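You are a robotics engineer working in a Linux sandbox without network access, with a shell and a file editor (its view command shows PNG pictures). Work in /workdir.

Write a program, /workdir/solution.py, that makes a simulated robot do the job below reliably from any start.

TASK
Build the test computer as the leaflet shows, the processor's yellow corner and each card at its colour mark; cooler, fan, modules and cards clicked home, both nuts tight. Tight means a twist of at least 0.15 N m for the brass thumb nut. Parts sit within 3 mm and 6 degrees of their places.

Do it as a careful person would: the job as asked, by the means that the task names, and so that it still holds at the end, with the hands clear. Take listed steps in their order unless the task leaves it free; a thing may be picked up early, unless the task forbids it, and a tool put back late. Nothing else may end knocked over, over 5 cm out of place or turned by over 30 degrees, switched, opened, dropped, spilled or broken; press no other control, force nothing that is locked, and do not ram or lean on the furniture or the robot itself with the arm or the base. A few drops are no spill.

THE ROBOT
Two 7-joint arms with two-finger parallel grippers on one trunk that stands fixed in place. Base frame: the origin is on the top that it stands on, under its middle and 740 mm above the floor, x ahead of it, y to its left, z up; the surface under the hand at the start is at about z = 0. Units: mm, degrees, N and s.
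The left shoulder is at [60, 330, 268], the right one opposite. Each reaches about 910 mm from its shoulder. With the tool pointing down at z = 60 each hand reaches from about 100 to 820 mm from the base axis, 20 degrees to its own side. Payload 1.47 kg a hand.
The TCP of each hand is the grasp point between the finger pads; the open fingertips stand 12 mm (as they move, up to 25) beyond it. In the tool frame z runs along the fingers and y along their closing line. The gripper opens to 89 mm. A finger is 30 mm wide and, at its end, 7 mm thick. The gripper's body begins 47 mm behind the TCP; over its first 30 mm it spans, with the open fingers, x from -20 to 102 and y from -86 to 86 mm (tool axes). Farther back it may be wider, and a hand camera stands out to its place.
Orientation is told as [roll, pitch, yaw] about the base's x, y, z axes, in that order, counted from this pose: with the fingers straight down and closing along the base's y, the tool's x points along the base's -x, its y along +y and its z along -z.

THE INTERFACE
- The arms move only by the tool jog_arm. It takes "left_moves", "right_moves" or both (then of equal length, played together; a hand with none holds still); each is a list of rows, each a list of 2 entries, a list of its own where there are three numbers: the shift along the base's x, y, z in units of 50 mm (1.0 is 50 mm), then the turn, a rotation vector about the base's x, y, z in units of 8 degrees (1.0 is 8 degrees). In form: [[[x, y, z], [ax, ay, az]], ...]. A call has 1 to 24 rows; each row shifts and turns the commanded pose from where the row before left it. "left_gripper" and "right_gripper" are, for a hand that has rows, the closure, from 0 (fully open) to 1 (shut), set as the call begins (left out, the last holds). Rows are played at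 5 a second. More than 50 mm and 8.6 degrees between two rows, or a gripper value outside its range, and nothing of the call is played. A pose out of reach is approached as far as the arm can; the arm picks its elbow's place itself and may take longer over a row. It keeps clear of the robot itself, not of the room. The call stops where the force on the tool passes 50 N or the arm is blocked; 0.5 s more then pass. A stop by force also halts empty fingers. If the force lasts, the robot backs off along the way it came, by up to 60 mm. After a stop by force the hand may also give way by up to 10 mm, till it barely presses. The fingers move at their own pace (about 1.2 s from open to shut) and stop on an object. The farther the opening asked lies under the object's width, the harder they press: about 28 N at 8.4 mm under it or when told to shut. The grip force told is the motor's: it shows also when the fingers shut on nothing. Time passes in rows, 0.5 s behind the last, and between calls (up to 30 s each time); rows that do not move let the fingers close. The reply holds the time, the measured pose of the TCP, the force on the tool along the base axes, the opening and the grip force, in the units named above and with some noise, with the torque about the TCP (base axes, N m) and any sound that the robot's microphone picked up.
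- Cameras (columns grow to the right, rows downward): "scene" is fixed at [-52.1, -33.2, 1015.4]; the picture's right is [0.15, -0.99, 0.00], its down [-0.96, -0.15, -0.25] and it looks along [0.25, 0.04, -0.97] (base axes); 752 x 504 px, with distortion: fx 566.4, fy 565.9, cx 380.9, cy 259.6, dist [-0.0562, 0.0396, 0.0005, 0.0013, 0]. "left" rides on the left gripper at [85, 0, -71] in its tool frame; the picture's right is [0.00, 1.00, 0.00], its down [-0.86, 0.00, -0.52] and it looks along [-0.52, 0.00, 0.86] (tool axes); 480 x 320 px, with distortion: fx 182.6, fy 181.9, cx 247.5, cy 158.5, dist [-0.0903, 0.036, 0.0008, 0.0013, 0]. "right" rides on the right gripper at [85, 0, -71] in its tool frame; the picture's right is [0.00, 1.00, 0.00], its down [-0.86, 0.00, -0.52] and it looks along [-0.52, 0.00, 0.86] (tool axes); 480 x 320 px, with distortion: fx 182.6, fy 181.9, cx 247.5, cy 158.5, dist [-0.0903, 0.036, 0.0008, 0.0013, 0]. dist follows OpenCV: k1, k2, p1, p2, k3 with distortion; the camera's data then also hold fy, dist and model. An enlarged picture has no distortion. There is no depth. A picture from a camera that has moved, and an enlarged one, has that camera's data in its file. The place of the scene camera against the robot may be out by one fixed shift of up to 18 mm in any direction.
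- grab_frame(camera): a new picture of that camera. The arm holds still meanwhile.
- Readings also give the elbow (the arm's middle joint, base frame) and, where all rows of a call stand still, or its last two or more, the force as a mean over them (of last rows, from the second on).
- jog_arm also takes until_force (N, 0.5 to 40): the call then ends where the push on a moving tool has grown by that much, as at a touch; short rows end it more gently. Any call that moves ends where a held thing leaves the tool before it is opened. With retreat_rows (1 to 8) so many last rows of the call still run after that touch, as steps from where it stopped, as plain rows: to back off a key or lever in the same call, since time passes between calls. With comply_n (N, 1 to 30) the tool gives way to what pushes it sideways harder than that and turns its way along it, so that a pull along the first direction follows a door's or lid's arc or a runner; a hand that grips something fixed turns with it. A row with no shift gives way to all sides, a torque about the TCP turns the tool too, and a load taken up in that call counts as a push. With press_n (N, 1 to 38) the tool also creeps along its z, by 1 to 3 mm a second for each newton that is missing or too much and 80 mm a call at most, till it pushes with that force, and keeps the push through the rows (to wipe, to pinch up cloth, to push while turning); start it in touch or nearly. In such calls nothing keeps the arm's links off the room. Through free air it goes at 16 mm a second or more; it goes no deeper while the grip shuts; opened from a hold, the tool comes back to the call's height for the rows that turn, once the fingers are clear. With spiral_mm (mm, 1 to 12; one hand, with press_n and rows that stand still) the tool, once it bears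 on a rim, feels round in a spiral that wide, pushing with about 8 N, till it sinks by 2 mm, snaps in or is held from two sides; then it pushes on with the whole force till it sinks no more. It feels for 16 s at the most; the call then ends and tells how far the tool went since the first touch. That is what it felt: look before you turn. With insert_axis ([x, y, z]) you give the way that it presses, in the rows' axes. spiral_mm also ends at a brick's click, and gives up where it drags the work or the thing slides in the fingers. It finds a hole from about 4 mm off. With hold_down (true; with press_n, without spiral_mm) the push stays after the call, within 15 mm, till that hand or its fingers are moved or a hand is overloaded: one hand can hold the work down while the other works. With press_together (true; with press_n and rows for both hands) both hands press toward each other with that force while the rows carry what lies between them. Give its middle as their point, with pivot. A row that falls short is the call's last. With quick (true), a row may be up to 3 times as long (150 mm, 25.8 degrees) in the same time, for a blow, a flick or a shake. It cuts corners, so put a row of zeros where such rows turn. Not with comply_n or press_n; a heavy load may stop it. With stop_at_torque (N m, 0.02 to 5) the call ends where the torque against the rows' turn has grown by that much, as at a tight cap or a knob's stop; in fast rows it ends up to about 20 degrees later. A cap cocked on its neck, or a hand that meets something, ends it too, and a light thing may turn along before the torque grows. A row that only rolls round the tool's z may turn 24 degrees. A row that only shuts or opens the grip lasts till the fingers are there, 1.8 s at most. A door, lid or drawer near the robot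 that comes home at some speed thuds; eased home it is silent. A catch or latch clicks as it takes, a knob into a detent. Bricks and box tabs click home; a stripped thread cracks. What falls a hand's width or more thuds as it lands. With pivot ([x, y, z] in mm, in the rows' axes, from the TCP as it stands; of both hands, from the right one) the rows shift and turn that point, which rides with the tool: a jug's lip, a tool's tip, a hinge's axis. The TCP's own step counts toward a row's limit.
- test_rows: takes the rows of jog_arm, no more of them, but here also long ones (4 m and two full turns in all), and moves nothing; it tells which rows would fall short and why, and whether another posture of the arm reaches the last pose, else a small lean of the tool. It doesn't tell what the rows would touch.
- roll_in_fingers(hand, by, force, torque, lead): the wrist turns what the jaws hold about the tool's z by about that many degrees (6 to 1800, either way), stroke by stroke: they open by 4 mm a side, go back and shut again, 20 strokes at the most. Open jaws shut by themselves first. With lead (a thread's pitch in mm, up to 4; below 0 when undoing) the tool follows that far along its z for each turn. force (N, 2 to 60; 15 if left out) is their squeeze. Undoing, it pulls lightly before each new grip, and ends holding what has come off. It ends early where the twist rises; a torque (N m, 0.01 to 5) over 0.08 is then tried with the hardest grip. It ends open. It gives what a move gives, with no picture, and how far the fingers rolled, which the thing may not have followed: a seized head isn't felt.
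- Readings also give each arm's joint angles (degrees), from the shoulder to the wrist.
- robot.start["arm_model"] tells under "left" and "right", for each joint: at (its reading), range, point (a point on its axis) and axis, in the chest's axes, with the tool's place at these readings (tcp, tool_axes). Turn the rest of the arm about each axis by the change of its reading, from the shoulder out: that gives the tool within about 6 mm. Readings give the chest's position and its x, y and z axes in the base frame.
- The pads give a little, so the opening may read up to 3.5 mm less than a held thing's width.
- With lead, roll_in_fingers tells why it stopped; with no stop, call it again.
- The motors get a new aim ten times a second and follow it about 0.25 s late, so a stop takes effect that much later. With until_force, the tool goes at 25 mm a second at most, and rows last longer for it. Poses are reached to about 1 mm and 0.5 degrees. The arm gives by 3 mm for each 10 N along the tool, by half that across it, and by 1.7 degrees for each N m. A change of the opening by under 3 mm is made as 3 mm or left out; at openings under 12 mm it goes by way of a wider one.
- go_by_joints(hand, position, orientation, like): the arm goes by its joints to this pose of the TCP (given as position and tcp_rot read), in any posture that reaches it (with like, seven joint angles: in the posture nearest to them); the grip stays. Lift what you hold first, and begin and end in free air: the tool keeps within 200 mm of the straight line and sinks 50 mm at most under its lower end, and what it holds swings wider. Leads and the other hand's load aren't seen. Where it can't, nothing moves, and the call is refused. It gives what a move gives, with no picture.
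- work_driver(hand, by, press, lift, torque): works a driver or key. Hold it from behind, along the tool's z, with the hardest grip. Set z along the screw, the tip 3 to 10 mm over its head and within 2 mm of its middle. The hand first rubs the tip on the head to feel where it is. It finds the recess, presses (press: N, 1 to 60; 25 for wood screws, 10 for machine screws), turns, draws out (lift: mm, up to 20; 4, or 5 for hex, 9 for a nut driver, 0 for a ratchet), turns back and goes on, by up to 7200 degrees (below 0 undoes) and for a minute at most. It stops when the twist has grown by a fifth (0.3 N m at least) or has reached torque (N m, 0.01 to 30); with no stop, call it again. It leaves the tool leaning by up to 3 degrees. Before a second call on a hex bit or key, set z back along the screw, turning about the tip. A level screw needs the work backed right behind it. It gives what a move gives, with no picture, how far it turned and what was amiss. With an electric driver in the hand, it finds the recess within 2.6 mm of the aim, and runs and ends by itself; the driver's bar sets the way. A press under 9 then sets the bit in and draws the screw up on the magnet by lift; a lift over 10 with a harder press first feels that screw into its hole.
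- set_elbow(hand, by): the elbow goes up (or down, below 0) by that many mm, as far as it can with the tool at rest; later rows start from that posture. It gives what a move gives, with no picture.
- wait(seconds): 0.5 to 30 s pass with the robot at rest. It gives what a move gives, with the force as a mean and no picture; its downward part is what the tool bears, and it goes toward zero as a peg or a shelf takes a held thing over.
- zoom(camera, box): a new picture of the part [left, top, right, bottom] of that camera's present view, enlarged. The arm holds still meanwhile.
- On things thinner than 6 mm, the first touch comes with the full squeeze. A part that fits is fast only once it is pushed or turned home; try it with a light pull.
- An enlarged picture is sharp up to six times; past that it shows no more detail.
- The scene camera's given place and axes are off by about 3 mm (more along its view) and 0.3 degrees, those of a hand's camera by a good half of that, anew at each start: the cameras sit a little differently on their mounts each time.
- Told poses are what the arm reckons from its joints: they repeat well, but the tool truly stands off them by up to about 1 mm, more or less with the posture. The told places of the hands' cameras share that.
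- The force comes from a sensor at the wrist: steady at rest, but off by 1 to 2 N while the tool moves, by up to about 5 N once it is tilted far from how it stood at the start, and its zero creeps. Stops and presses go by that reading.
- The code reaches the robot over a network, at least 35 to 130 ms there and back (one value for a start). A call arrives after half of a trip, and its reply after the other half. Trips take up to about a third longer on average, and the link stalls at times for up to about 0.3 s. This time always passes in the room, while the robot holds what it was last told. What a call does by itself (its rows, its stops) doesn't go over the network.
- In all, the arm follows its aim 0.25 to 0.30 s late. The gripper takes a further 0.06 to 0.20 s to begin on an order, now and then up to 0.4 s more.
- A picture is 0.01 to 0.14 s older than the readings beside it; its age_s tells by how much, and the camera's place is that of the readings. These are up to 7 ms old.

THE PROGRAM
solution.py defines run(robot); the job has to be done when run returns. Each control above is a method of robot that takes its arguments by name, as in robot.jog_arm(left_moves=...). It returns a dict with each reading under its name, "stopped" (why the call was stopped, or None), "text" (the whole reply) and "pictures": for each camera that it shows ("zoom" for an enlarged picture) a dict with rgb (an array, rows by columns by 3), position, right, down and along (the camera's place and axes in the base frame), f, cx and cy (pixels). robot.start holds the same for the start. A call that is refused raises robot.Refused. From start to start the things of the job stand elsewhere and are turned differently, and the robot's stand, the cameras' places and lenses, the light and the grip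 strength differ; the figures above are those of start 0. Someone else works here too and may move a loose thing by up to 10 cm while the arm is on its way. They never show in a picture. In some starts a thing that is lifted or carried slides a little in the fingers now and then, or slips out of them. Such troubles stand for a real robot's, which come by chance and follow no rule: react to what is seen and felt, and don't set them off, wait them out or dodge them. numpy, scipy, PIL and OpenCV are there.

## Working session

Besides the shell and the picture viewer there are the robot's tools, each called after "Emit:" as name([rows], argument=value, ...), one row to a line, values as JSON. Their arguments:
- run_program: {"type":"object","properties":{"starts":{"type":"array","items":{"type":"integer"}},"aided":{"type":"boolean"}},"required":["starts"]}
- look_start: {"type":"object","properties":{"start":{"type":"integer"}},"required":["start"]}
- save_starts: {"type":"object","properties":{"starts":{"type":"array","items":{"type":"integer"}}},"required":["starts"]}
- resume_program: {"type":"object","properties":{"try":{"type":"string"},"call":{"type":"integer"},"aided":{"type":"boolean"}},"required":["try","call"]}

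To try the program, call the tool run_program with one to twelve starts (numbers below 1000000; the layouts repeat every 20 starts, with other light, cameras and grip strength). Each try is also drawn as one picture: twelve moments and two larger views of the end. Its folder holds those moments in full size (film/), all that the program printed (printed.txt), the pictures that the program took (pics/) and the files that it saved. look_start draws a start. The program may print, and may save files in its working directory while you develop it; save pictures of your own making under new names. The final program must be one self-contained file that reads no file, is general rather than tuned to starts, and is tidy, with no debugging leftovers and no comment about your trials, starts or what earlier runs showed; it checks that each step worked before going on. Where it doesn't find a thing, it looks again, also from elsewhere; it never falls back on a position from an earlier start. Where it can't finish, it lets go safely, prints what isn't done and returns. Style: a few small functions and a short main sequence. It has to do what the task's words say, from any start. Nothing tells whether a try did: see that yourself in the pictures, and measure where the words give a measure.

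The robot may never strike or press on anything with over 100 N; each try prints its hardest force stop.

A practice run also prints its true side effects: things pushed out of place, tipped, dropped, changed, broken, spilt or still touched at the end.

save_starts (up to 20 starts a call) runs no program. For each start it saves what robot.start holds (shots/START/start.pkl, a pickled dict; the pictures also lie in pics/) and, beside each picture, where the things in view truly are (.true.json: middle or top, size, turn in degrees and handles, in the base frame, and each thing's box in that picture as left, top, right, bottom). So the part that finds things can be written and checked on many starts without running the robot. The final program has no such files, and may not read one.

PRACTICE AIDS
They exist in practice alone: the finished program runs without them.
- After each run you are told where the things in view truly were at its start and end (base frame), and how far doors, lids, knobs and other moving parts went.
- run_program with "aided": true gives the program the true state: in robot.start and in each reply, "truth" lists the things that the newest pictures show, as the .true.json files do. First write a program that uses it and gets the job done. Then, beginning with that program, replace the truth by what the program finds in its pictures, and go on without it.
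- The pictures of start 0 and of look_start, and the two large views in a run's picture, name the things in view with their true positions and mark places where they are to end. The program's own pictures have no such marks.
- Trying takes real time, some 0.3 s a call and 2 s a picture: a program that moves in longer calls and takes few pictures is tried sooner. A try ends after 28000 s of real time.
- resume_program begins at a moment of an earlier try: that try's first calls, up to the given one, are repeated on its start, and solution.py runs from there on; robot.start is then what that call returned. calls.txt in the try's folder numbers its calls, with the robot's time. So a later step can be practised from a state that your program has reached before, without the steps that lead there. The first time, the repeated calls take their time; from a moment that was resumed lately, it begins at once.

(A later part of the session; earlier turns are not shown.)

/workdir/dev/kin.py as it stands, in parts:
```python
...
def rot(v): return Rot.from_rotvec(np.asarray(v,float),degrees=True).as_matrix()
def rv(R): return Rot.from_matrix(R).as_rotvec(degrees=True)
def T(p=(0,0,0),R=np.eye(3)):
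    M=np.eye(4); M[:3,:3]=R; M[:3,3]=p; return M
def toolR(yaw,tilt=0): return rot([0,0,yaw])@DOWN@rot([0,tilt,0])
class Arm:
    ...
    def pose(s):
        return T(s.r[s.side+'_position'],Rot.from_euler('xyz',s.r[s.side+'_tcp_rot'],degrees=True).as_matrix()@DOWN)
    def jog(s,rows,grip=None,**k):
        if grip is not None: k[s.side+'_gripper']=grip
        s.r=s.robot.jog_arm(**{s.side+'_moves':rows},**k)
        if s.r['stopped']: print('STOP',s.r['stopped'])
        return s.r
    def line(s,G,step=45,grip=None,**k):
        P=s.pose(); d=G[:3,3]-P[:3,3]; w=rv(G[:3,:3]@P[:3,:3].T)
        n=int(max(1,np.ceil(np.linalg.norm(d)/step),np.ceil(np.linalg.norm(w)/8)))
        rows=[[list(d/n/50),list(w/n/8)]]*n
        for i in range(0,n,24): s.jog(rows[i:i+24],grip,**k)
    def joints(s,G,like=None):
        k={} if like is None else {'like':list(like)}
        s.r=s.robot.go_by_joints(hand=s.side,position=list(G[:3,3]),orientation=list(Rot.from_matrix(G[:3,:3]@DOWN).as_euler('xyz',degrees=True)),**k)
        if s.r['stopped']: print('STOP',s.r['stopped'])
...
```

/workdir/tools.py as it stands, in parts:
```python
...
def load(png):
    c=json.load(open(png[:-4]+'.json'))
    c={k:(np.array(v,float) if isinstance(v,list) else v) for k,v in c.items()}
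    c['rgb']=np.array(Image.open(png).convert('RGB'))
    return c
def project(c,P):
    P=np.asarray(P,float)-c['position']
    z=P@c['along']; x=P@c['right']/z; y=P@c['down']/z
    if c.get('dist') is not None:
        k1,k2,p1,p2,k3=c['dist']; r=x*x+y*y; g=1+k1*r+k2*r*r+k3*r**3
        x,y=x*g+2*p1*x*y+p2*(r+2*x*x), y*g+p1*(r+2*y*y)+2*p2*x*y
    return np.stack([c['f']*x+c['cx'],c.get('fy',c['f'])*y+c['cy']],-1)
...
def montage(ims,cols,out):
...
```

View /workdir/v/a.png

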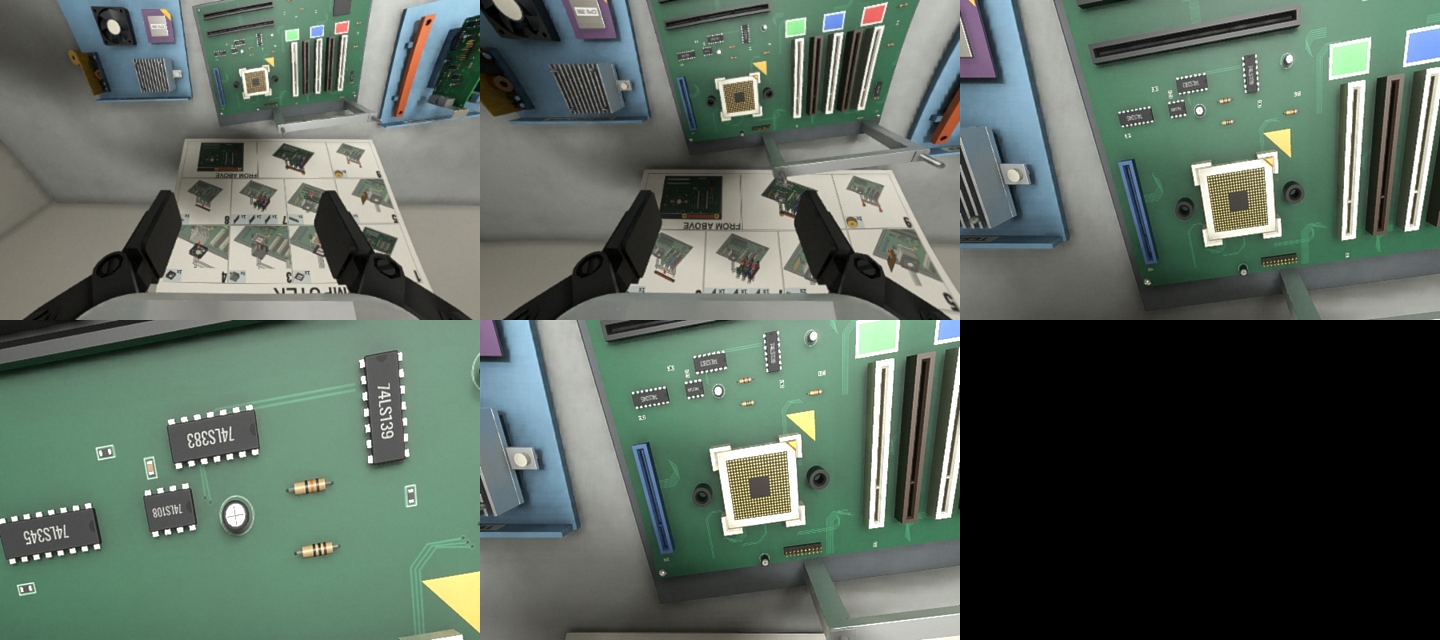

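```bash
cd /workdir; cat >> dev/kin.py <<'EOF'
    def fk(s,q):
        m=s.robot.start['arm_model'][s.side]; M=np.eye(4); pts=[]; axs=[]
        for a,p,d in zip(m['axis'],m['point'],np.asarray(q)-m['at']):
            a=np.array(a); p=np.array(p)+[0,0,268]
            pts.append(M[:3,:3]@p+M[:3,3]); axs.append(M[:3,:3]@a)
            R=rot(a*d); M=M@T(p-R@p,R)
        return M@T(np.array(m['tcp'])+[0,0,268],np.array(m['tool_axes']).T),np.array(pts),np.array(axs)
    def az(s,p): return np.degrees(np.arctan2(p[1]-(330 if s.side=='left' else -330),p[0]-60))
    def ik(s,G,j3=0):
        sg=-1 if s.side=='left' else 1
        az=s.az(G[:3,3]); yaw=np.degrees(np.arctan2(-G[1,0],-G[0,0]))
        q=np.array([sg*az-j3,-15,j3,125,0,65,(sg*(az-yaw))%360-180.])
        for _ in range(60):
            M,p,a=s.fk(q)
            e=np.r_[(G[:3,3]-M[:3,3])/300,np.radians(rv(G[:3,:3]@M[:3,:3].T))]
            if np.abs(e).max()<1e-4: break
            J=np.c_[np.cross(a,M[:3,3]-p)/300,a].T; J[:,2]=0
            q+=np.clip(np.degrees(J.T@np.linalg.solve(J@J.T+1e-4*np.eye(6),e)),-15,15)
        return q
    def nat(s,G): s.joints(G,s.ik(G))
    def lookat(s,P,zoom):
        M=s.pose(); c=(np.linalg.inv(M)@np.r_[P,1])[:3]-[85,0,-71]
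        z=c@[-0.5165,0,0.8563]; x=c[1]/z; y=c@[-0.8563,0,-0.5165]/z
        r=x*x+y*y; g=1-0.0903*r+0.036*r*r
        u,v=247.5+182.6*x*g,158.5+181.9*y*g; w,h=240/zoom,160/zoom
        u=np.clip(u,w,480-w); v=np.clip(v,h,320-h)
        return s.robot.zoom(camera=s.side,box=[float(u-w),float(v-h),float(u+w),float(v+h)])['pictures']['zoom']
def thing(robot,name,k=0):
    t=[t for t in robot.start['truth'] if t['name']==name][k]
    return T([*t['centre'][:2],0],rot([0,0,t['yaw']]))
def ap(M,p): return np.asarray(p,float)@M[:3,:3].T+M[:3,3]
EOF
cp dev/kin.py solution.py; cat >> solution.py <<'EOF'
import pickle
def run(robot):
    R=Arm(robot,'right'); L=Arm(robot,'left')
    L.nat(T([300,450,300],toolR(30))); print(L.q())
    C=thing(robot,'test computer chassis'); H=thing(robot,'chip holder'); K=thing(robot,'card holder')
    out=[]
    def shoot(A,tag,P,z):
        c=A.lookat(P,z); c['tool']=A.pose(); c['tag']=tag; c['side']=A.side; out.append(c)
    def view(A,centre,yaw,z,back=0):
        G=T([0,0,0],toolR(yaw)); G[:3,3]=np.array([centre[0],centre[1],z])+G[:3,0]*back
        A.nat(G); robot.wait(seconds=0.5); A.r=robot.wait(seconds=0.5); print(A.q(),A.r[A.side+'_elbow'])
    for yaw in (0,100,180,270):
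        view(R,ap(C,[0,0,0]),yaw,200,10)
        for x in (-95,0,95):
            for y in (-55,45):
                shoot(R,'chassis',ap(C,[x,y,15]),3)
        shoot(R,'chassis',ap(C,[0,0,15]),1.3)
        for x in (-120,-50,20): shoot(R,'chassis',ap(C,[x,93,105]),3)
    for yaw in (-20,100,180,270):
        view(R,ap(H,[0,0,0]),yaw,150,10)
        for p in ([-45,62,35],[-60,-10,22],[12,-10,20],[65,58,33],[-35,-80,28],[85,-72,18],[104,32,9]):
            shoot(R,'chip',ap(H,p),3)
        shoot(R,'chip',ap(H,[0,0,15]),1.3)
    R.nat(T([330,-330,250],toolR(-90)))
    for yaw in (-90,45,100,190):
        view(L,ap(K,[0,0,0]),yaw,190,10)
        for x in (-65,0,65):
            for y in (-45,45):
                shoot(L,'card',ap(K,[x,y,50]),2.6)
        shoot(L,'card',ap(K,[0,0,15]),1.3)
    pickle.dump(out,open('survey.pkl','wb'))
    for g in (0,0.2,0.4,0.6,0.8,0.9,1.0):
        R.line(T([460,-330,45],toolR(-90)),grip=g); R.jog([[[0,0,0],[0,0,0]]]*5)
        R.jog([[[0,0,-0.04],[0,0,0]]]*20,until_force=2); R.r=robot.wait(seconds=0.5)
        print(g,R.r['right_finger_gap'],R.r['right_position'],R.r['right_contact_force'])
        R.line(T([460,-330,45],toolR(-90)))
EOF
```

```text
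(no output)
```

Emit:
run_program(starts=[14], aided=true)

```text
start 14: the program ran to its end; ended at 132 s after 173 calls; force stops 0; side effects: none; picture: runs/004_start14/film.png
truly, at the start (base frame, mm): test computer chassis middle [330.0, 65.0, 59.0], turned -81.0 degrees; processor middle [275.0, -145.0, 22.0], turned -90.0 degrees; clamp bar middle [342.0, 291.0, 23.0], turned 9.0 degrees; processor cooler middle [347.0, -160.0, 35.0], turned -90.0 degrees; cooler fan middle [275.0, -217.0, 20.0], turned -90.0 degrees; regulator module middle [343.0, -270.0, 33.0], turned -90.0 degrees; memory module middle [220.0, -170.0, 28.0], turned -90.0 degrees; memory module middle [188.0, -170.0, 28.0], turned -90.0 degrees; video card middle [322.0, 426.0, 52.0], turned -81.0 degrees; sound card middle [329.0, 382.0, 52.0], turned -81.0 degrees; modem card middle [336.0, 337.0, 52.0], turned -81.0 degrees; brass thumb nut middle [318.0, -309.0, 9.0], turned -171.0 degrees; brass thumb nut middle [213.0, -290.0, 18.0], turned -18.0 degrees; chip holder middle [285.0, -205.0, 14.0], turned -90.0 degrees; computer leaflet middle [580.0, 70.0, 133.0], turned -90.0 degrees; card holder middle [335.0, 360.0, 14.0], turned -81.0 degrees
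truly, at the end (base frame, mm): test computer chassis middle [330.0, 65.0, 59.0], turned -81.0 degrees; processor middle [275.0, -145.0, 22.0], turned -90.0 degrees; clamp bar middle [342.0, 291.0, 23.0], turned 9.0 degrees; processor cooler middle [347.0, -160.0, 35.0], turned -90.0 degrees; cooler fan middle [275.0, -217.0, 20.0], turned -90.0 degrees; regulator module middle [343.0, -270.0, 33.0], turned -90.0 degrees; memory module middle [220.0, -170.0, 28.0], turned -90.0 degrees; memory module middle [188.0, -170.0, 28.0], turned -90.0 degrees; video card middle [322.0, 426.0, 52.0], turned -81.0 degrees; sound card middle [329.0, 382.0, 52.0], turned -81.0 degrees; modem card middle [336.0, 337.0, 52.0], turned -81.0 degrees; brass thumb nut middle [318.0, -309.0, 9.0], turned -171.0 degrees; brass thumb nut middle [213.0, -290.0, 18.0], turned -18.0 degrees; card holder middle [335.0, 360.0, 14.0], turned -81.0 degrees; chip holder middle [285.0, -205.0, 14.0], turned -90.0 degrees; computer leaflet middle [580.0, 70.0, 133.0], turned -90.0 degrees
[-21.5, -42.4, -3.8, 140.7, -2.2, 81.6, -173.8]
[63.0, 2.4, -6.4, 119.0, 0.4, 58.7, -123.7] [94.1, -275.1, 558.9]
[59.6, 1.9, -4.8, 119.6, 0.1, 58.4, 134.8] [95.0, -278.9, 558.9]
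[55.8, 4.3, -1.2, 116.6, 0.2, 59.1, 54.6] [103.1, -268.9, 556.0]
[51.9, 4.9, 4.5, 115.8, -0.5, 59.3, -33.3] [104.1, -266.8, 555.0]
[32.0, -41.0, -1.2, 165.0, -1.1, 55.9, -128.1] [-69.1, -412.0, 523.9]
[27.0, -40.0, -0.2, 164.5, 0.0, 55.5, 106.7] [-72.2, -398.0, 526.0]
[28.4, -36.6, -0.3, 162.4, -0.3, 54.3, 28.4] [-55.9, -392.9, 535.0]
[32.2, -37.7, -1.1, 163.1, -1.1, 54.6, -58.0] [-56.0, -404.0, 532.0]
[-9.0, -37.2, 0.6, 155.8, 0.5, 61.6, 81.2] [-74.0, 308.2, 533.0]
[-2.8, -39.7, -2.0, 157.3, -1.5, 62.3, -138.4] [-86.9, 324.9, 527.0]
[-4.5, -37.4, 0.4, 155.9, 0.2, 61.6, -84.3] [-76.0, 319.1, 533.1]
[-6.5, -35.1, 0.1, 154.6, 0.2, 60.5, 3.4] [-65.1, 316.2, 537.9]
STOP stopped in row 18 (right hand): the force on the tool changed by as much as was asked; the commanded pose now lies on the row's line, as far along as the tool got
0 88.8 [460.1, -328.8, 12.3] [-0.2, 0.1, 0.3]
STOP stopped in row 15 (right hand): the force on the tool changed by as much as was asked; the commanded pose now lies on the row's line, as far along as the tool got
0.2 70.8 [460.1, -328.9, 18.5] [0.4, 0.0, 0.1]
STOP stopped in row 14 (right hand): the force on the tool changed by as much as was asked; the commanded pose now lies on the row's line, as far along as the tool got
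0.4 52.8 [461.5, -330.0, 22.5] [0.1, -0.1, 0.2]
STOP stopped in row 13 (right hand): the force on the tool changed by as much as was asked; the commanded pose now lies on the row's line, as far along as the tool got
0.6 36.0 [460.4, -330.1, 24.4] [-0.2, -0.1, 0.6]
STOP stopped in row 12 (right hand): the force on the tool changed by as much as was asked; the commanded pose now lies on the row's line, as far along as the tool got
0.8 18.0 [461.2, -329.8, 25.3] [0.3, 0.0, 0.4]
STOP stopped in row 12 (right hand): the force on the tool changed by as much as was asked; the commanded pose now lies on the row's line, as far along as the tool got
0.9 7.9 [459.5, -330.1, 24.9] [0.3, 0.0, 0.3]
STOP stopped in row 12 (right hand): the force on the tool changed by as much as was asked; the commanded pose now lies on the row's line, as far along as the tool got
1.0 0.0 [460.2, -329.5, 24.5] [0.2, 0.1, 0.1]
```

```bash
cd /workdir; ls . runs/004_start14; cat > dev/ba.py <<'EOF'
import sys; sys.path[:0]=['/workdir','/workdir/dev']
from tools import *; from kin import *
from scipy.optimize import least_squares
S=pickle.load(open(sys.argv[1],'rb'))
sift=cv2.SIFT_create(1200,enable_precise_upscale=True)
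for c in S:
    k,d=sift.detectAndCompute(cv2.cvtColor(c['rgb'],cv2.COLOR_RGB2GRAY),None)
    c['k']=np.array([p.pt for p in k]); c['d']=d
    c['C']=T(c['position'],np.c_[c['right'],c['down'],c['along']])
    c['b']=np.c_[(c['k']-[c['cx'],c['cy']])/c['f'],np.ones(len(k))]
def tri(o1,d1,o2,d2):
    n=np.cross(d1,d2); nn=np.linalg.norm(n,axis=1); gap=((o2-o1)*n).sum(1)/nn
    t=(np.cross(o2-o1,d2)*n).sum(1)/nn**2
    return gap,o1+d1*t[:,None]
views=[]
for c in S:
    for i,v in enumerate(views):
        if np.abs(v-c['C']).max()<0.5: c['v']=i; break
    else: c['v']=len(views); views.append(c['C'])
M=[]
bf=cv2.BFMatcher()
for i,a in enumerate(S):
    for j,b in enumerate(S[:i]):
        if a['tag']!=b['tag'] or a['v']==b['v'] or a['f']<300 or b['f']<300: continue
        m=[x for x,y in bf.knnMatch(a['d'],b['d'],2) if x.distance<0.65*y.distance]
        if len(m)<8: continue
        ia=[x.queryIdx for x in m]; ib=[x.trainIdx for x in m]
        g,P=tri(np.tile(a['position'],(len(m),1)),a['b'][ia]@a['C'][:3,:3].T,np.tile(b['position'],(len(m),1)),b['b'][ib]@b['C'][:3,:3].T)
        ok=(np.abs(g)<6)&(P[:,2]>-8)&(P[:,2]<110)
        for k in np.flatnonzero(ok): M.append([i,j,*a['b'][ia[k]],*b['b'][ib[k]]])
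M=np.array(M); print(len(M))
I,J=M[:,0].astype(int),M[:,1].astype(int)
def cams(x):
    out=[]
    for c in S:
        h=x[:6] if c['side']=='right' else x[6:12]; e=x[12+6*c['v']:18+6*c['v']]
        out.append(c['C']@T(h[:3]+e[:3],rot(h[3:]+e[3:])))
    return np.array(out)
def res(x,full=False):
    C=cams(x)
    g,P=tri(C[I,:3,3],np.einsum('nij,nj->ni',C[I,:3,:3],M[:,2:5]),C[J,:3,3],np.einsum('nij,nj->ni',C[J,:3,:3],M[:,5:8]))
    if full: return g,P
    g=g/0.15; g=np.sign(g)*np.sqrt(np.log1p(g*g))*0.5
    return np.r_[g,x[:12]/np.tile([2,2,2,.3,.3,.3],2),x[12:]/np.tile([.2,.2,.2,.05,.05,.05],len(views))]
x=np.zeros(12+6*len(views))
x=least_squares(res,x,max_nfev=40).x
np.set_printoptions(precision=2,suppress=True,linewidth=150)
print(x.reshape(-1,6)); g,P=res(x,True); print(np.median(np.abs(g)),np.median(np.abs(res(0*x,True)[0])))
tags=np.array([S[i]['tag'] for i in I])
for t in set(tags):
    ok=(np.abs(g)<0.15)&(tags==t); h,e=np.histogram(P[ok,2],np.arange(-2,40,.5)); print(t,[(float(a),int(b)) for a,b in zip(e,h) if b>0.03*ok.sum()])
for c,C in zip(S,cams(x)):
    c['position']=C[:3,3]; c['right'],c['down'],c['along']=C[:3,:3].T
    for k in 'kdb': del c[k]
pickle.dump(S,open(sys.argv[2],'wb'))
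EOF
time python3 dev/ba.py runs/004_start14/survey.pkl dev/survey14.pkl
```

```text
.:
dev
pics
runs
shots
solution.py
start0
tools.py
v

runs/004_start14:
calls.txt
film
film.png
pics
printed.txt
solution.py
survey.pkl
2333
[[ 0.02 12.04  7.26 -0.03 -0.11 -0.07]
 [ 0.48  0.4   0.25  0.15  0.07  0.02]
 [-0.08  0.16 -0.08 -0.    0.02  0.01]
 [ 0.04  0.15 -0.17 -0.02 -0.04  0.02]
 [ 0.03 -0.1   0.27  0.01  0.03 -0.03]
 [ 0.   -0.12  0.04  0.   -0.    0.  ]
 [-0.03 -0.01 -0.    0.   -0.01  0.  ]
 [ 0.    0.09  0.06 -0.   -0.01 -0.01]
 [ 0.07 -0.07 -0.02  0.    0.01 -0.01]
 [-0.03  0.02 -0.02 -0.   -0.01  0.01]
 [-0.01 -0.02  0.02  0.01 -0.   -0.01]
 [-0.    0.01 -0.02 -0.   -0.   -0.  ]
 [-0.    0.02 -0.   -0.   -0.    0.  ]
 [ 0.02 -0.   -0.   -0.    0.01  0.01]]
0.15793281262235592 0.889330465540813
card [(13.5, 2), (17.0, 2), (19.0, 3), (20.0, 2), (20.5, 4), (21.5, 2), (22.0, 2)]
chip []
chassis []
real	0m7.901s
user	0m11.238s
sys	0m0.812s
```

```bash
cd /workdir; cp dev/kin.py solution.py; cat >> solution.py <<'EOF'
import pickle
def run(robot):
    R=Arm(robot,'right'); L=Arm(robot,'left')
    L.nat(T([300,450,300],toolR(80)))
    C=thing(robot,'test computer chassis'); H=thing(robot,'chip holder'); K=thing(robot,'card holder')
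    out=[]
    def shoot(A,tag,P,z):
        c=A.lookat(P,z); c['tool']=A.pose(); c['tag']=tag; c['side']=A.side; out.append(c)
    def view(A,centre,yaw,z,back=0,tilt=0):
        G=T([0,0,0],toolR(yaw)); G[:3,3]=np.array([centre[0],centre[1],z])+G[:3,0]*back; G[:3,:3]=toolR(yaw,tilt)
        A.nat(G); A.r=robot.wait(seconds=1)
    for yaw,z,b,t in ((0,170,-70,0),(100,260,-40,0),(180,200,-110,25),(270,160,-50,15)):
        view(R,ap(C,[0,0,0]),yaw,z,b,t)
        for x in (-95,0,95):
            for y in (-55,45):
                shoot(R,'chassis',ap(C,[x,y,15]),3)
    for yaw,z,b,t in ((-20,110,-70,0),(100,200,-40,0),(180,150,-100,25),(270,110,-50,15)):
        view(R,ap(H,[0,0,0]),yaw,z,b,t)
        for p in ([-45,62,35],[-60,-10,22],[12,-10,20],[65,58,33],[-35,-80,28],[85,-72,18]):
            shoot(R,'chip',ap(H,p),3)
    R.nat(T([330,-330,250],toolR(-90)))
    for yaw,z,b,t in ((0,170,-70,0),(100,260,-40,0),(180,200,-110,25),(270,160,-50,15)):
        view(L,ap(C,[0,0,0]),yaw,z,b,t)
        for x in (-95,0,95):
            for y in (-55,45):
                shoot(L,'chassis',ap(C,[x,y,15]),3)
    for yaw,z,b,t in ((-90,140,30,0),(-90,130,70,-20),(-80,200,-50,0),(90,140,40,0)):
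        view(L,ap(K,[0,0,0]),yaw,z,b,t)
        for x in (-45,45):
            for y in (-45,45):
                shoot(L,'card',ap(K,[x,y,50]),2.6)
    pickle.dump(out,open('survey.pkl','wb'))
EOF
```

```text
(no output)
```

Emit:
run_program(starts=[14], aided=true)

```text
start 14: the program ran to its end; ended at 84 s after 122 calls; force stops 0; side effects: pressed on wallx- with the arm or base; picture: runs/005_start14/film.png
truly, at the start (base frame, mm): test computer chassis middle [330.0, 65.0, 59.0], turned -81.0 degrees; processor middle [275.0, -145.0, 22.0], turned -90.0 degrees; clamp bar middle [342.0, 291.0, 23.0], turned 9.0 degrees; processor cooler middle [347.0, -160.0, 35.0], turned -90.0 degrees; cooler fan middle [275.0, -217.0, 20.0], turned -90.0 degrees; regulator module middle [343.0, -270.0, 33.0], turned -90.0 degrees; memory module middle [220.0, -170.0, 28.0], turned -90.0 degrees; memory module middle [188.0, -170.0, 28.0], turned -90.0 degrees; video card middle [322.0, 426.0, 52.0], turned -81.0 degrees; sound card middle [329.0, 382.0, 52.0], turned -81.0 degrees; modem card middle [336.0, 337.0, 52.0], turned -81.0 degrees; brass thumb nut middle [318.0, -309.0, 9.0], turned -171.0 degrees; brass thumb nut middle [213.0, -290.0, 18.0], turned -18.0 degrees; chip holder middle [285.0, -205.0, 14.0], turned -90.0 degrees; computer leaflet middle [580.0, 70.0, 133.0], turned -90.0 degrees; card holder middle [335.0, 360.0, 14.0], turned -81.0 degrees
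truly, at the end (base frame, mm): test computer chassis middle [330.0, 65.0, 59.0], turned -81.0 degrees; processor middle [275.0, -145.0, 22.0], turned -90.0 degrees; clamp bar middle [342.0, 291.0, 23.0], turned 9.0 degrees; processor cooler middle [347.0, -160.0, 35.0], turned -90.0 degrees; cooler fan middle [275.0, -217.0, 20.0], turned -90.0 degrees; regulator module middle [343.0, -270.0, 33.0], turned -90.0 degrees; memory module middle [220.0, -170.0, 28.0], turned -90.0 degrees; memory module middle [188.0, -170.0, 28.0], turned -90.0 degrees; video card middle [322.0, 426.0, 52.0], turned -81.0 degrees; sound card middle [329.0, 382.0, 52.0], turned -81.0 degrees; modem card middle [336.0, 337.0, 52.0], turned -81.0 degrees; brass thumb nut middle [318.0, -309.0, 9.0], turned -171.0 degrees; brass thumb nut middle [213.0, -290.0, 18.0], turned -18.0 degrees; card holder middle [335.0, 360.0, 14.0], turned -81.0 degrees; chip holder middle [285.0, -205.0, 14.0], turned -90.0 degrees; computer leaflet middle [580.0, 70.0, 133.0], turned -90.0 degrees
STOP stopped (right hand): the arm was blocked (forearm on something outside); the commanded pose is now the measured one
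```

```bash
cd /workdir; sed -i 's|g=g/0.15; g=np.sign(g)\*np.sqrt(np.log1p(g\*g))\*0.5|g=g/0.15*250/np.linalg.norm(P-C[I,:3,3],axis=1); g=g/(1+(g/2)**2)**0.4*0.5|; s|x=least_squares(res,x,max_nfev=40).x|x=least_squares(res,x,max_nfev=100).x|' dev/ba.py; time python3 dev/ba.py runs/005_start14/survey.pkl dev/survey14b.pkl; grep -n joints runs/005_start14/calls.txt | tr '\n' ';'; ls runs/005_start14/film; python3 -c "
import pickle,numpy as np
S=pickle.load(open('runs/005_start14/survey.pkl','rb'))
for c in S[24:48:6]: print(c['tool'].round(2)[:3].tolist())
from tools import *
f=sorted(glob.glob('runs/005_start14/film/*'))
montage(f[3:7],2,'v/a.png')
"
```

```text
8807
[[ 0.25 -0.75 -1.25 -0.01 -0.13 -0.07]
 [ 1.11  0.77  2.79  0.16 -0.07  0.03]
 [ 0.28  0.14  0.08 -0.    0.    0.01]
 [-0.06  0.25  0.07 -0.05 -0.01 -0.05]
 [ 0.08 -0.21 -0.03  0.05 -0.03  0.  ]
 [-0.04 -0.34 -0.21  0.06  0.03  0.03]
 [-0.05 -0.02  0.06  0.   -0.02 -0.  ]
 [-0.03  0.12 -0.08 -0.02  0.    0.  ]
 [-0.09 -0.    0.02 -0.03 -0.02  0.02]
 [-0.09  0.05  0.06 -0.01  0.04 -0.02]
 [-0.31 -0.26 -0.04  0.06 -0.08  0.04]
 [ 0.09 -0.17 -0.09  0.05  0.05 -0.03]
 [ 0.07  0.21  0.16 -0.06  0.03 -0.02]
 [ 0.18  0.25  0.   -0.04  0.    0.01]
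 [ 0.08 -0.   -0.05  0.    0.01  0.01]
 [-0.08 -0.02  0.05  0.   -0.02 -0.  ]
 [ 0.    0.   -0.    0.    0.    0.  ]
 [-0.01  0.01 -0.01 -0.   -0.   -0.  ]]
0.15984911505503085 1.1422367815185417
chip [(21.5, 13), (23.5, 19), (24.0, 22), (24.5, 21), (25.0, 24), (25.5, 17), (26.0, 20), (26.5, 25)]
card [(16.5, 1), (17.0, 1), (26.0, 2)]
chassis [(14.0, 155), (14.5, 226), (15.0, 174), (15.5, 121), (16.0, 145), (16.5, 152), (17.0, 139), (17.5, 137), (25.5, 153), (26.0, 203), (26.5, 216), (27.0, 237), (27.5, 192), (28.0, 161), (28.5, 128)]
1:1 2.5 s go_by_joints;2:2 5.0 s go_by_joints;10:10 12.9 s go_by_joints;18:18 17.1 s go_by_joints;26:26 22.9 s go_by_joints;34:34 27.2 s go_by_joints;42:42 35.0 s go_by_joints;50:50 39.7 s go_by_joints;58:58 46.4 s go_by_joints;66:66 49.5 s go_by_joints;67:67 51.6 s go_by_joints;75:75 56.2 s go_by_joints;83:83 61.4 s go_by_joints;91:91 65.2 s go_by_joints;99:99 69.4 s go_by_joints;105:105 72.5 s go_by_joints;111:111 76.2 s go_by_joints;117:117 82.5 s go_by_joints;00_0s.png
01_5s.png
02_19s.png
03_24s.png
04_35s.png
05_41s.png
06_52s.png
07_58s.png
08_63s.png
09_69s.png
10_82s.png
11_84s.png
[[-0.94, 0.35, 0.0, 350.9], [0.35, 0.94, 0.0, -228.7], [-0.0, 0.0, -1.0, 109.8]]
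[[0.18, -0.98, 0.0, 278.3], [-0.98, -0.18, -0.0, -165.8], [0.0, -0.0, -1.0, 199.9]]
[[0.47, -0.88, 0.08, 231.8], [-0.87, -0.48, -0.11, -192.6], [0.13, -0.02, -0.99, 207.7]]
[[0.01, 1.0, -0.0, 285.6], [0.97, -0.0, 0.26, -255.0], [0.26, -0.01, -0.97, 110.1]]
real	0m10.670s
user	0m15.086s
sys	0m0.584s
```

View /workdir/v/a.png

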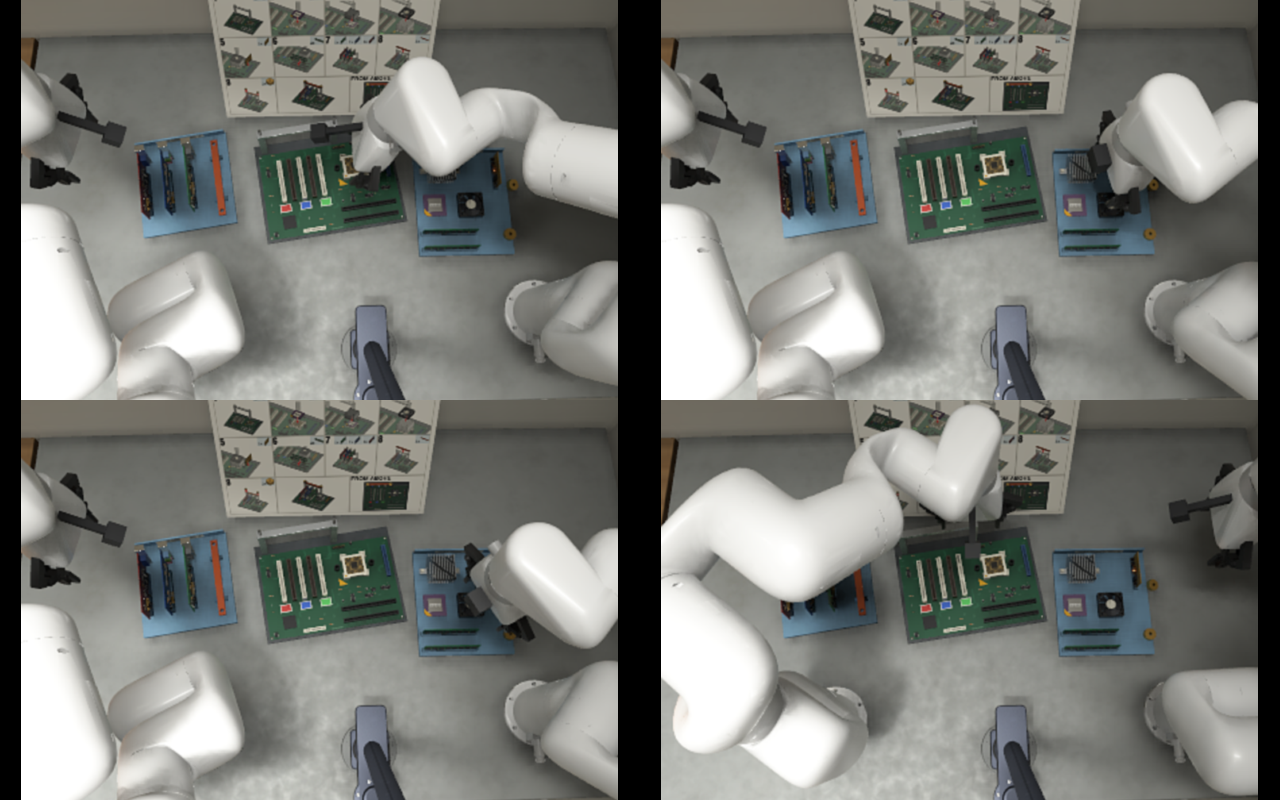

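```bash
cd /workdir; cat >> tools.py <<'EOF'
def mosaic(S,M,origin,ex,ey,xr,yr,res,out=None,grid=10,view=None):
    """Best-resolution mosaic of a plane given in the frame M, with ticks."""
    xs=np.arange(xr[0],xr[1],res); ys=np.arange(yr[1],yr[0],-res)
    P=np.asarray(origin,float)+xs[None,:,None]*np.asarray(ex,float)+ys[:,None,None]*np.asarray(ey,float)
    P=P@M[:3,:3].T+M[:3,3]; n=M[:3,:3]@np.cross(ex,ey)
    best=np.full(P.shape[:2],-9.); im=np.zeros(P.shape[:2]+(3,),np.uint8)
    for c in S:
        if view is not None and c['v'] not in view: continue
        uv=project(c,P).astype(np.float32); d=c['position']-P; L=np.linalg.norm(d,axis=-1)
        sc=np.abs(d@n)/L+c['f']*1e-4
        h,w=c['rgb'].shape[:2]
        ok=(uv[...,0]>1)&(uv[...,0]<w-2)&(uv[...,1]>1)&(uv[...,1]<h-2)&(sc>best)&(d@c['along']<0)
        if ok.any(): im[ok]=cv2.remap(c['rgb'],uv[...,0],uv[...,1],cv2.INTER_CUBIC)[ok]; best[ok]=sc[ok]
    if grid:
        for x in np.arange(np.ceil(xr[0]/grid)*grid,xr[1],grid):
            u=int(round((x-xr[0])/res))
            if u>=im.shape[1]: continue
            if (x/grid)%2==0: cv2.putText(im,'%g'%x,(u+2,12),0,0.4,(255,255,0),1)
            for y in np.arange(np.ceil(yr[0]/grid)*grid,yr[1],grid):
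                v=int(round((yr[1]-y)/res)); cv2.drawMarker(im,(u,v),(255,0,255),cv2.MARKER_CROSS,3,1)
        for y in np.arange(np.ceil(yr[0]/grid)*grid,yr[1],grid):
            if (y/grid)%2==0: cv2.putText(im,'%g'%y,(1,int(round((yr[1]-y)/res))-2),0,0.4,(255,255,0),1)
    if out: Image.fromarray(im).save(out)
    return im
EOF
python3 -c "
import sys; sys.path[:0]=['dev']
from tools import *; from kin import *
S=[c for c in pickle.load(open('dev/survey14b.pkl','rb')) if c['tag']=='chassis']
C=T([330,65,0],rot([0,0,-81]))
mosaic(S,C,[0,0,15],[1,0,0],[0,1,0],(-150,150),(-112,112),0.2,'v/a.png',view=[1])
"
```

```text
(no output)
```

View /workdir/v/a.png

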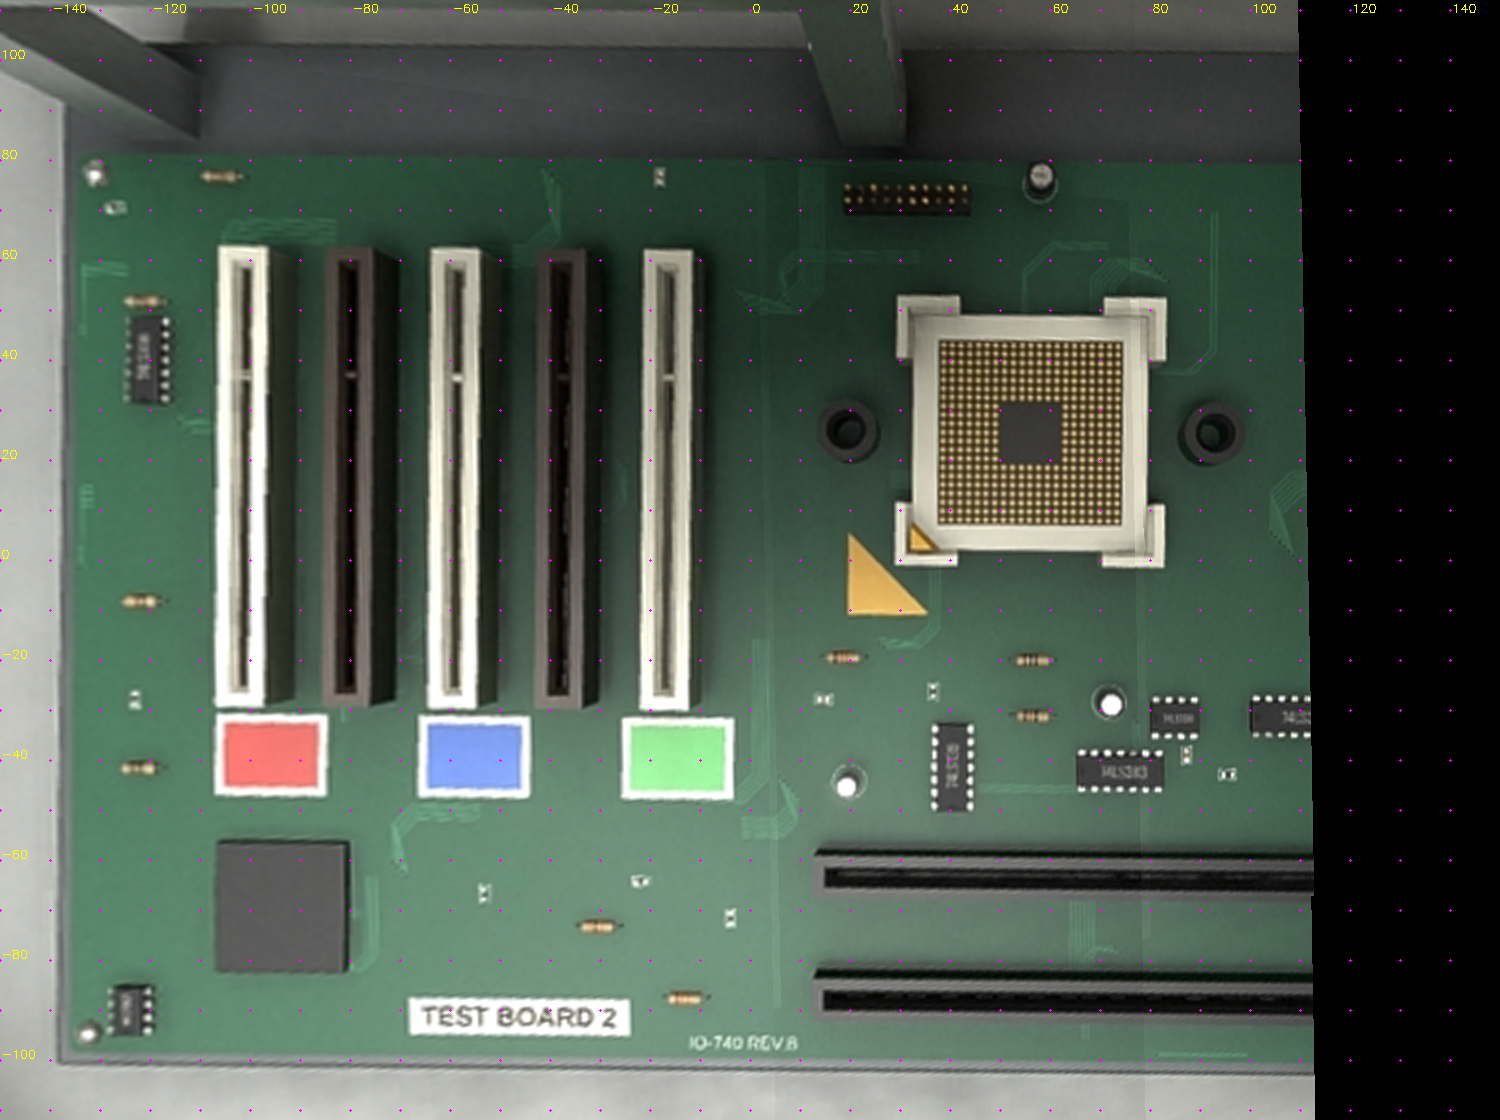

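```bash
cd /workdir; cat > dev/meas.py <<'EOF'
import sys; sys.path[:0]=['/workdir','/workdir/dev']
from tools import *; from kin import *
from scipy.optimize import least_squares
from scipy.ndimage import gaussian_filter1d
np.set_printoptions(precision=2,suppress=True,linewidth=170)
def poly(pts,step=3,closed=True,skip=()):
    pts=np.array(pts,float); P=[];D=[]
    for i in range(len(pts)-(0 if closed else 1)):
        if i in skip: continue
        a,b=pts[i],pts[(i+1)%len(pts)]; n=step[i%len(step)]
        for t in (np.arange(n)+1)/(n+1): P.append(a+(b-a)*t); D.append((b-a)/np.linalg.norm(b-a))
    return np.array(P),np.array(D)
def rect(p,n=(4,4),skip=()):
    x,y,a,b,z=p; return poly([[x-a,y-b,z],[x+a,y-b,z],[x+a,y+b,z],[x-a,y+b,z]],n,skip=skip)
def circ(p,n=12):
    x,y,r,z=p; t=np.arange(n)*2*np.pi/n
    return np.c_[x+r*np.cos(t),y+r*np.sin(t),z+0*t],np.c_[-np.sin(t),np.cos(t),0*t]
def find(c,P,D,mm,pol):
    uv=project(c,P); t=project(c,P+0.1*D)-uv; t/=np.linalg.norm(t,axis=1)[:,None]; n=np.c_[t[:,1],-t[:,0]]
    z=(P-c['position'])@c['along']; px=np.maximum(mm*c['f']/np.abs(z),1.5); w=int(min(px.max(),30))+3
    s=np.arange(-w,w+.1,.5); g=uv[:,None,None]+s[None,:,None,None]*n[:,None,None]+np.array([-2,-1,0,1,2.])[None,None,:,None]*t[:,None,None]
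    g=g.astype(np.float32).reshape(len(P),-1,2)
    if 'fl' not in c: c['fl']=c['rgb'].astype(np.float32)
    pr=cv2.remap(c['fl'],g[...,0],g[...,1],cv2.INTER_LINEAR).reshape(len(P),len(s),5,3).mean(2)
    d=gaussian_filter1d(pr,1.5,axis=1,order=1)*2
    m=np.where(pol[:,None]==0,np.linalg.norm(d,axis=2)/1.7,d.mean(2)*pol[:,None])
    sc=m*np.exp(-0.5*(s/px[:,None])**2)*(np.abs(s)<=px[:,None]+.5); sc[:,1:-1]*=(m[:,1:-1]>=m[:,2:])&(m[:,1:-1]>=m[:,:-2])
    k=np.clip(sc.argmax(1),1,len(s)-2); i=np.arange(len(P)); a,b,e=m[i,k-1],m[i,k],m[i,k+1]
    off=s[k]+0.25*(a-e)/np.minimum(a-2*b+e,-1e-6)
    h,ww=c['rgb'].shape[:2]
    ok=(z>20)&(sc[i,k]>3)&(uv[:,0]>5)&(uv[:,0]<ww-5)&(uv[:,1]>5)&(uv[:,1]<h-5)
    return uv+off[:,None]*n,n,ok
def moved(c,h):
    C=T(c['position'],np.c_[c['right'],c['down'],c['along']])@T(h[:3],rot(h[3:])); d=dict(c)
    d['position']=C[:3,3]; d['right'],d['down'],d['along']=C[:3,:3].T; return d
def refine(S,M,F,cams=True,searches=(3,2,1.2,0.8,0.6),sil=True,verbose=True):
    """F: name -> [fn, params, polarity(+1 brighter inside), sigmas]"""
    names=list(F); x0=np.concatenate([F[k][1] for k in names]).astype(float); cut=np.cumsum([0]+[len(F[k][1]) for k in names])
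    sig=np.concatenate([F[k][3] if len(F[k])>3 else [5.]*len(F[k][1]) for k in names])
    vs=sorted({c['v'] for c in S}); nx=len(x0); x=np.r_[x0,np.zeros(12+6*len(vs) if cams else 0)]
    def geo(x):
        g=[F[k][0](x[cut[i]:cut[i+1]]) for i,k in enumerate(names)]
        return ap(M,np.concatenate([a for a,b in g])),np.concatenate([b for a,b in g])@M[:3,:3].T,np.concatenate([[i]*len(a) for i,(a,b) in enumerate(g)])
    def cs(x):
        if not cams: return S
        y=x[nx:].reshape(-1,6); return [moved(c,y[int(c['side']=='left')]+y[2+vs.index(c['v'])]) for c in S]
    for c in S: c['fl']=c['rgb'].astype(np.float32)
    for mm in searches:
        P,D,ids=geo(x); pol=np.array([F[names[i]][2] for i in ids]); obs=[]
        for c in cs(x):
            u,n,ok=find(c,P,D,mm,pol)
            inward=np.cross([0,0,1],D); back=((c['position']-P)*inward).sum(1)>0
            ok&=back|np.array([not names[i].endswith('^') for i in ids])
            obs.append((u[ok],n[ok],ok))
        def res(x,raw=False):
            P=geo(x)[0]; r=np.concatenate([((project(c,P[ok])-u)*n).sum(1) for c,(u,n,ok) in zip(cs(x),obs)])
            if raw: return r
            r=r/0.5; r=r/(1+(r/(1+2*mm))**2)**0.45*0.5
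            return np.r_[r,(x[:nx]-x0)/sig,x[nx:]/np.r_[np.tile([2,2,2,.3,.3,.3],2),np.tile([.2,.2,.2,.05,.05,.05],len(vs))] if cams else []]
        x=least_squares(res,x,max_nfev=6).x
    r=res(x,True); oid=np.concatenate([ids[ok] for u,n,ok in obs])
    for i,k in enumerate(names):
        F[k][1]=x[cut[i]:cut[i+1]]
        if verbose: print(k,F[k][1],'n',(oid==i).sum(),'med %.2f'%np.median(np.abs(r[oid==i])))
    if cams and verbose: print(x[nx:].reshape(-1,6))
    return cs(x)
def overlay(c,M,F,scale=2):
    im=cv2.resize(c['rgb'],None,fx=scale,fy=scale,interpolation=cv2.INTER_CUBIC)
    for k in F:
        P,D=F[k][0](F[k][1])
        for u in project(c,ap(M,P)): 
            if np.abs(u).max()<1e4: cv2.circle(im,tuple(np.round((u+.5)*scale-.5).astype(int).tolist()),1,(255,0,255),-1)
    return im
EOF
cat > dev/m1.py <<'EOF'
from meas import *
S=[c for c in pickle.load(open('dev/survey14b.pkl','rb')) if c['tag']=='chassis']
C=T([330,65,0],rot([0,0,-81.4]))
def flat(p):
    z=p[0]; g=[rect([p[1]+i*p[2],p[3],p[4],p[5],z]) for i in (-1,0,1)]+[rect([*p[6:10],z])]+[poly([[p[10],p[11],z],[p[10]+p[12],p[11],z],[p[10],p[11]+p[12],z]],(4,))]
    return np.concatenate([a for a,b in g]),np.concatenate([b for a,b in g])
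for z in (8,10,12,14):
    ims=[mosaic(S,C,[0,0,z],[1,0,0],[0,1,0],(-115,45),(-60,10),0.4,view=[v],grid=0).astype(float) for v in (0,1,2,3)]
    print(z,np.median(np.std(ims,0)),np.mean(np.std(ims,0)[75:150]))
F={'flat':[flat,[11,-57,41,-40,11.2,8.2,-47,-93,22.5,3.6,20,-11,16],1]}
S2=refine(S,C,F,searches=(4,3,2,1.2,.8,.6))
pickle.dump([{k:v for k,v in c.items() if k!='fl'} for c in S2],open('dev/ch14.pkl','wb'))
EOF
time python3 dev/m1.py
```

```text
8 16.57369904396722 25.137587001276312
10 16.269219403523945 23.335564049512087
12 15.974589196595948 21.266333109226565
14 15.660459763365825 19.295342420149506
flat [ 14.92 -54.86  40.66 -39.69  11.14   8.12 -45.46 -91.66  22.1    3.61  19.62 -10.6   16.41] n 1752 med 0.06
[[-0.15  0.11  0.09  0.03  0.06 -0.08]
 [-0.23 -0.12 -0.09 -0.03  0.07 -0.08]
 [ 0.01 -0.02 -0.02  0.01  0.    0.  ]
 [-0.    0.03 -0.01 -0.01 -0.    0.01]
 [-0.01 -0.01  0.04  0.   -0.    0.  ]
 [-0.    0.01 -0.01  0.    0.   -0.01]
 [ 0.   -0.03  0.02  0.    0.01 -0.01]
 [-0.02  0.02 -0.05 -0.01 -0.01  0.01]
 [ 0.01 -0.01  0.03  0.    0.    0.01]
 [ 0.01  0.02 -0.   -0.    0.   -0.01]]
real	0m6.034s
user	0m7.985s
sys	0m0.206s
```

```bash
cd /workdir; cat > dev/m2.py <<'EOF'
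from meas import *
S=pickle.load(open('dev/ch14.pkl','rb'))
C=T([330,65,0],rot([0,0,-81.4]))
for v in sorted({c['v'] for c in S}): print(v,ap(np.linalg.inv(C),[c for c in S if c['v']==v][0]['position']))
S1=[c for c in pickle.load(open('dev/survey14.pkl','rb'))]
a=mosaic(S,C,[0,0,24],[1,0,0],[0,1,0],(0,150),(-112,85),0.2,view=[0])
b=mosaic(S,C,[0,0,24],[1,0,0],[0,1,0],(0,150),(-112,85),0.2,view=[3])
montage([a,b],2,'v/a.png')
EOF
python3 dev/m2.py
```

```text
0 [ -2.99 -15.85 241.37]
1 [ 46.06   1.04 331.36]
2 [ -9.57 -61.07 300.36]
3 [-15.58   3.43 250.75]
8 [ -3.07 -12.5  240.49]
9 [ 42.26  -0.36 330.97]
10 [ -9.29 -63.17 299.72]
11 [-13.08   2.85 249.67]
```

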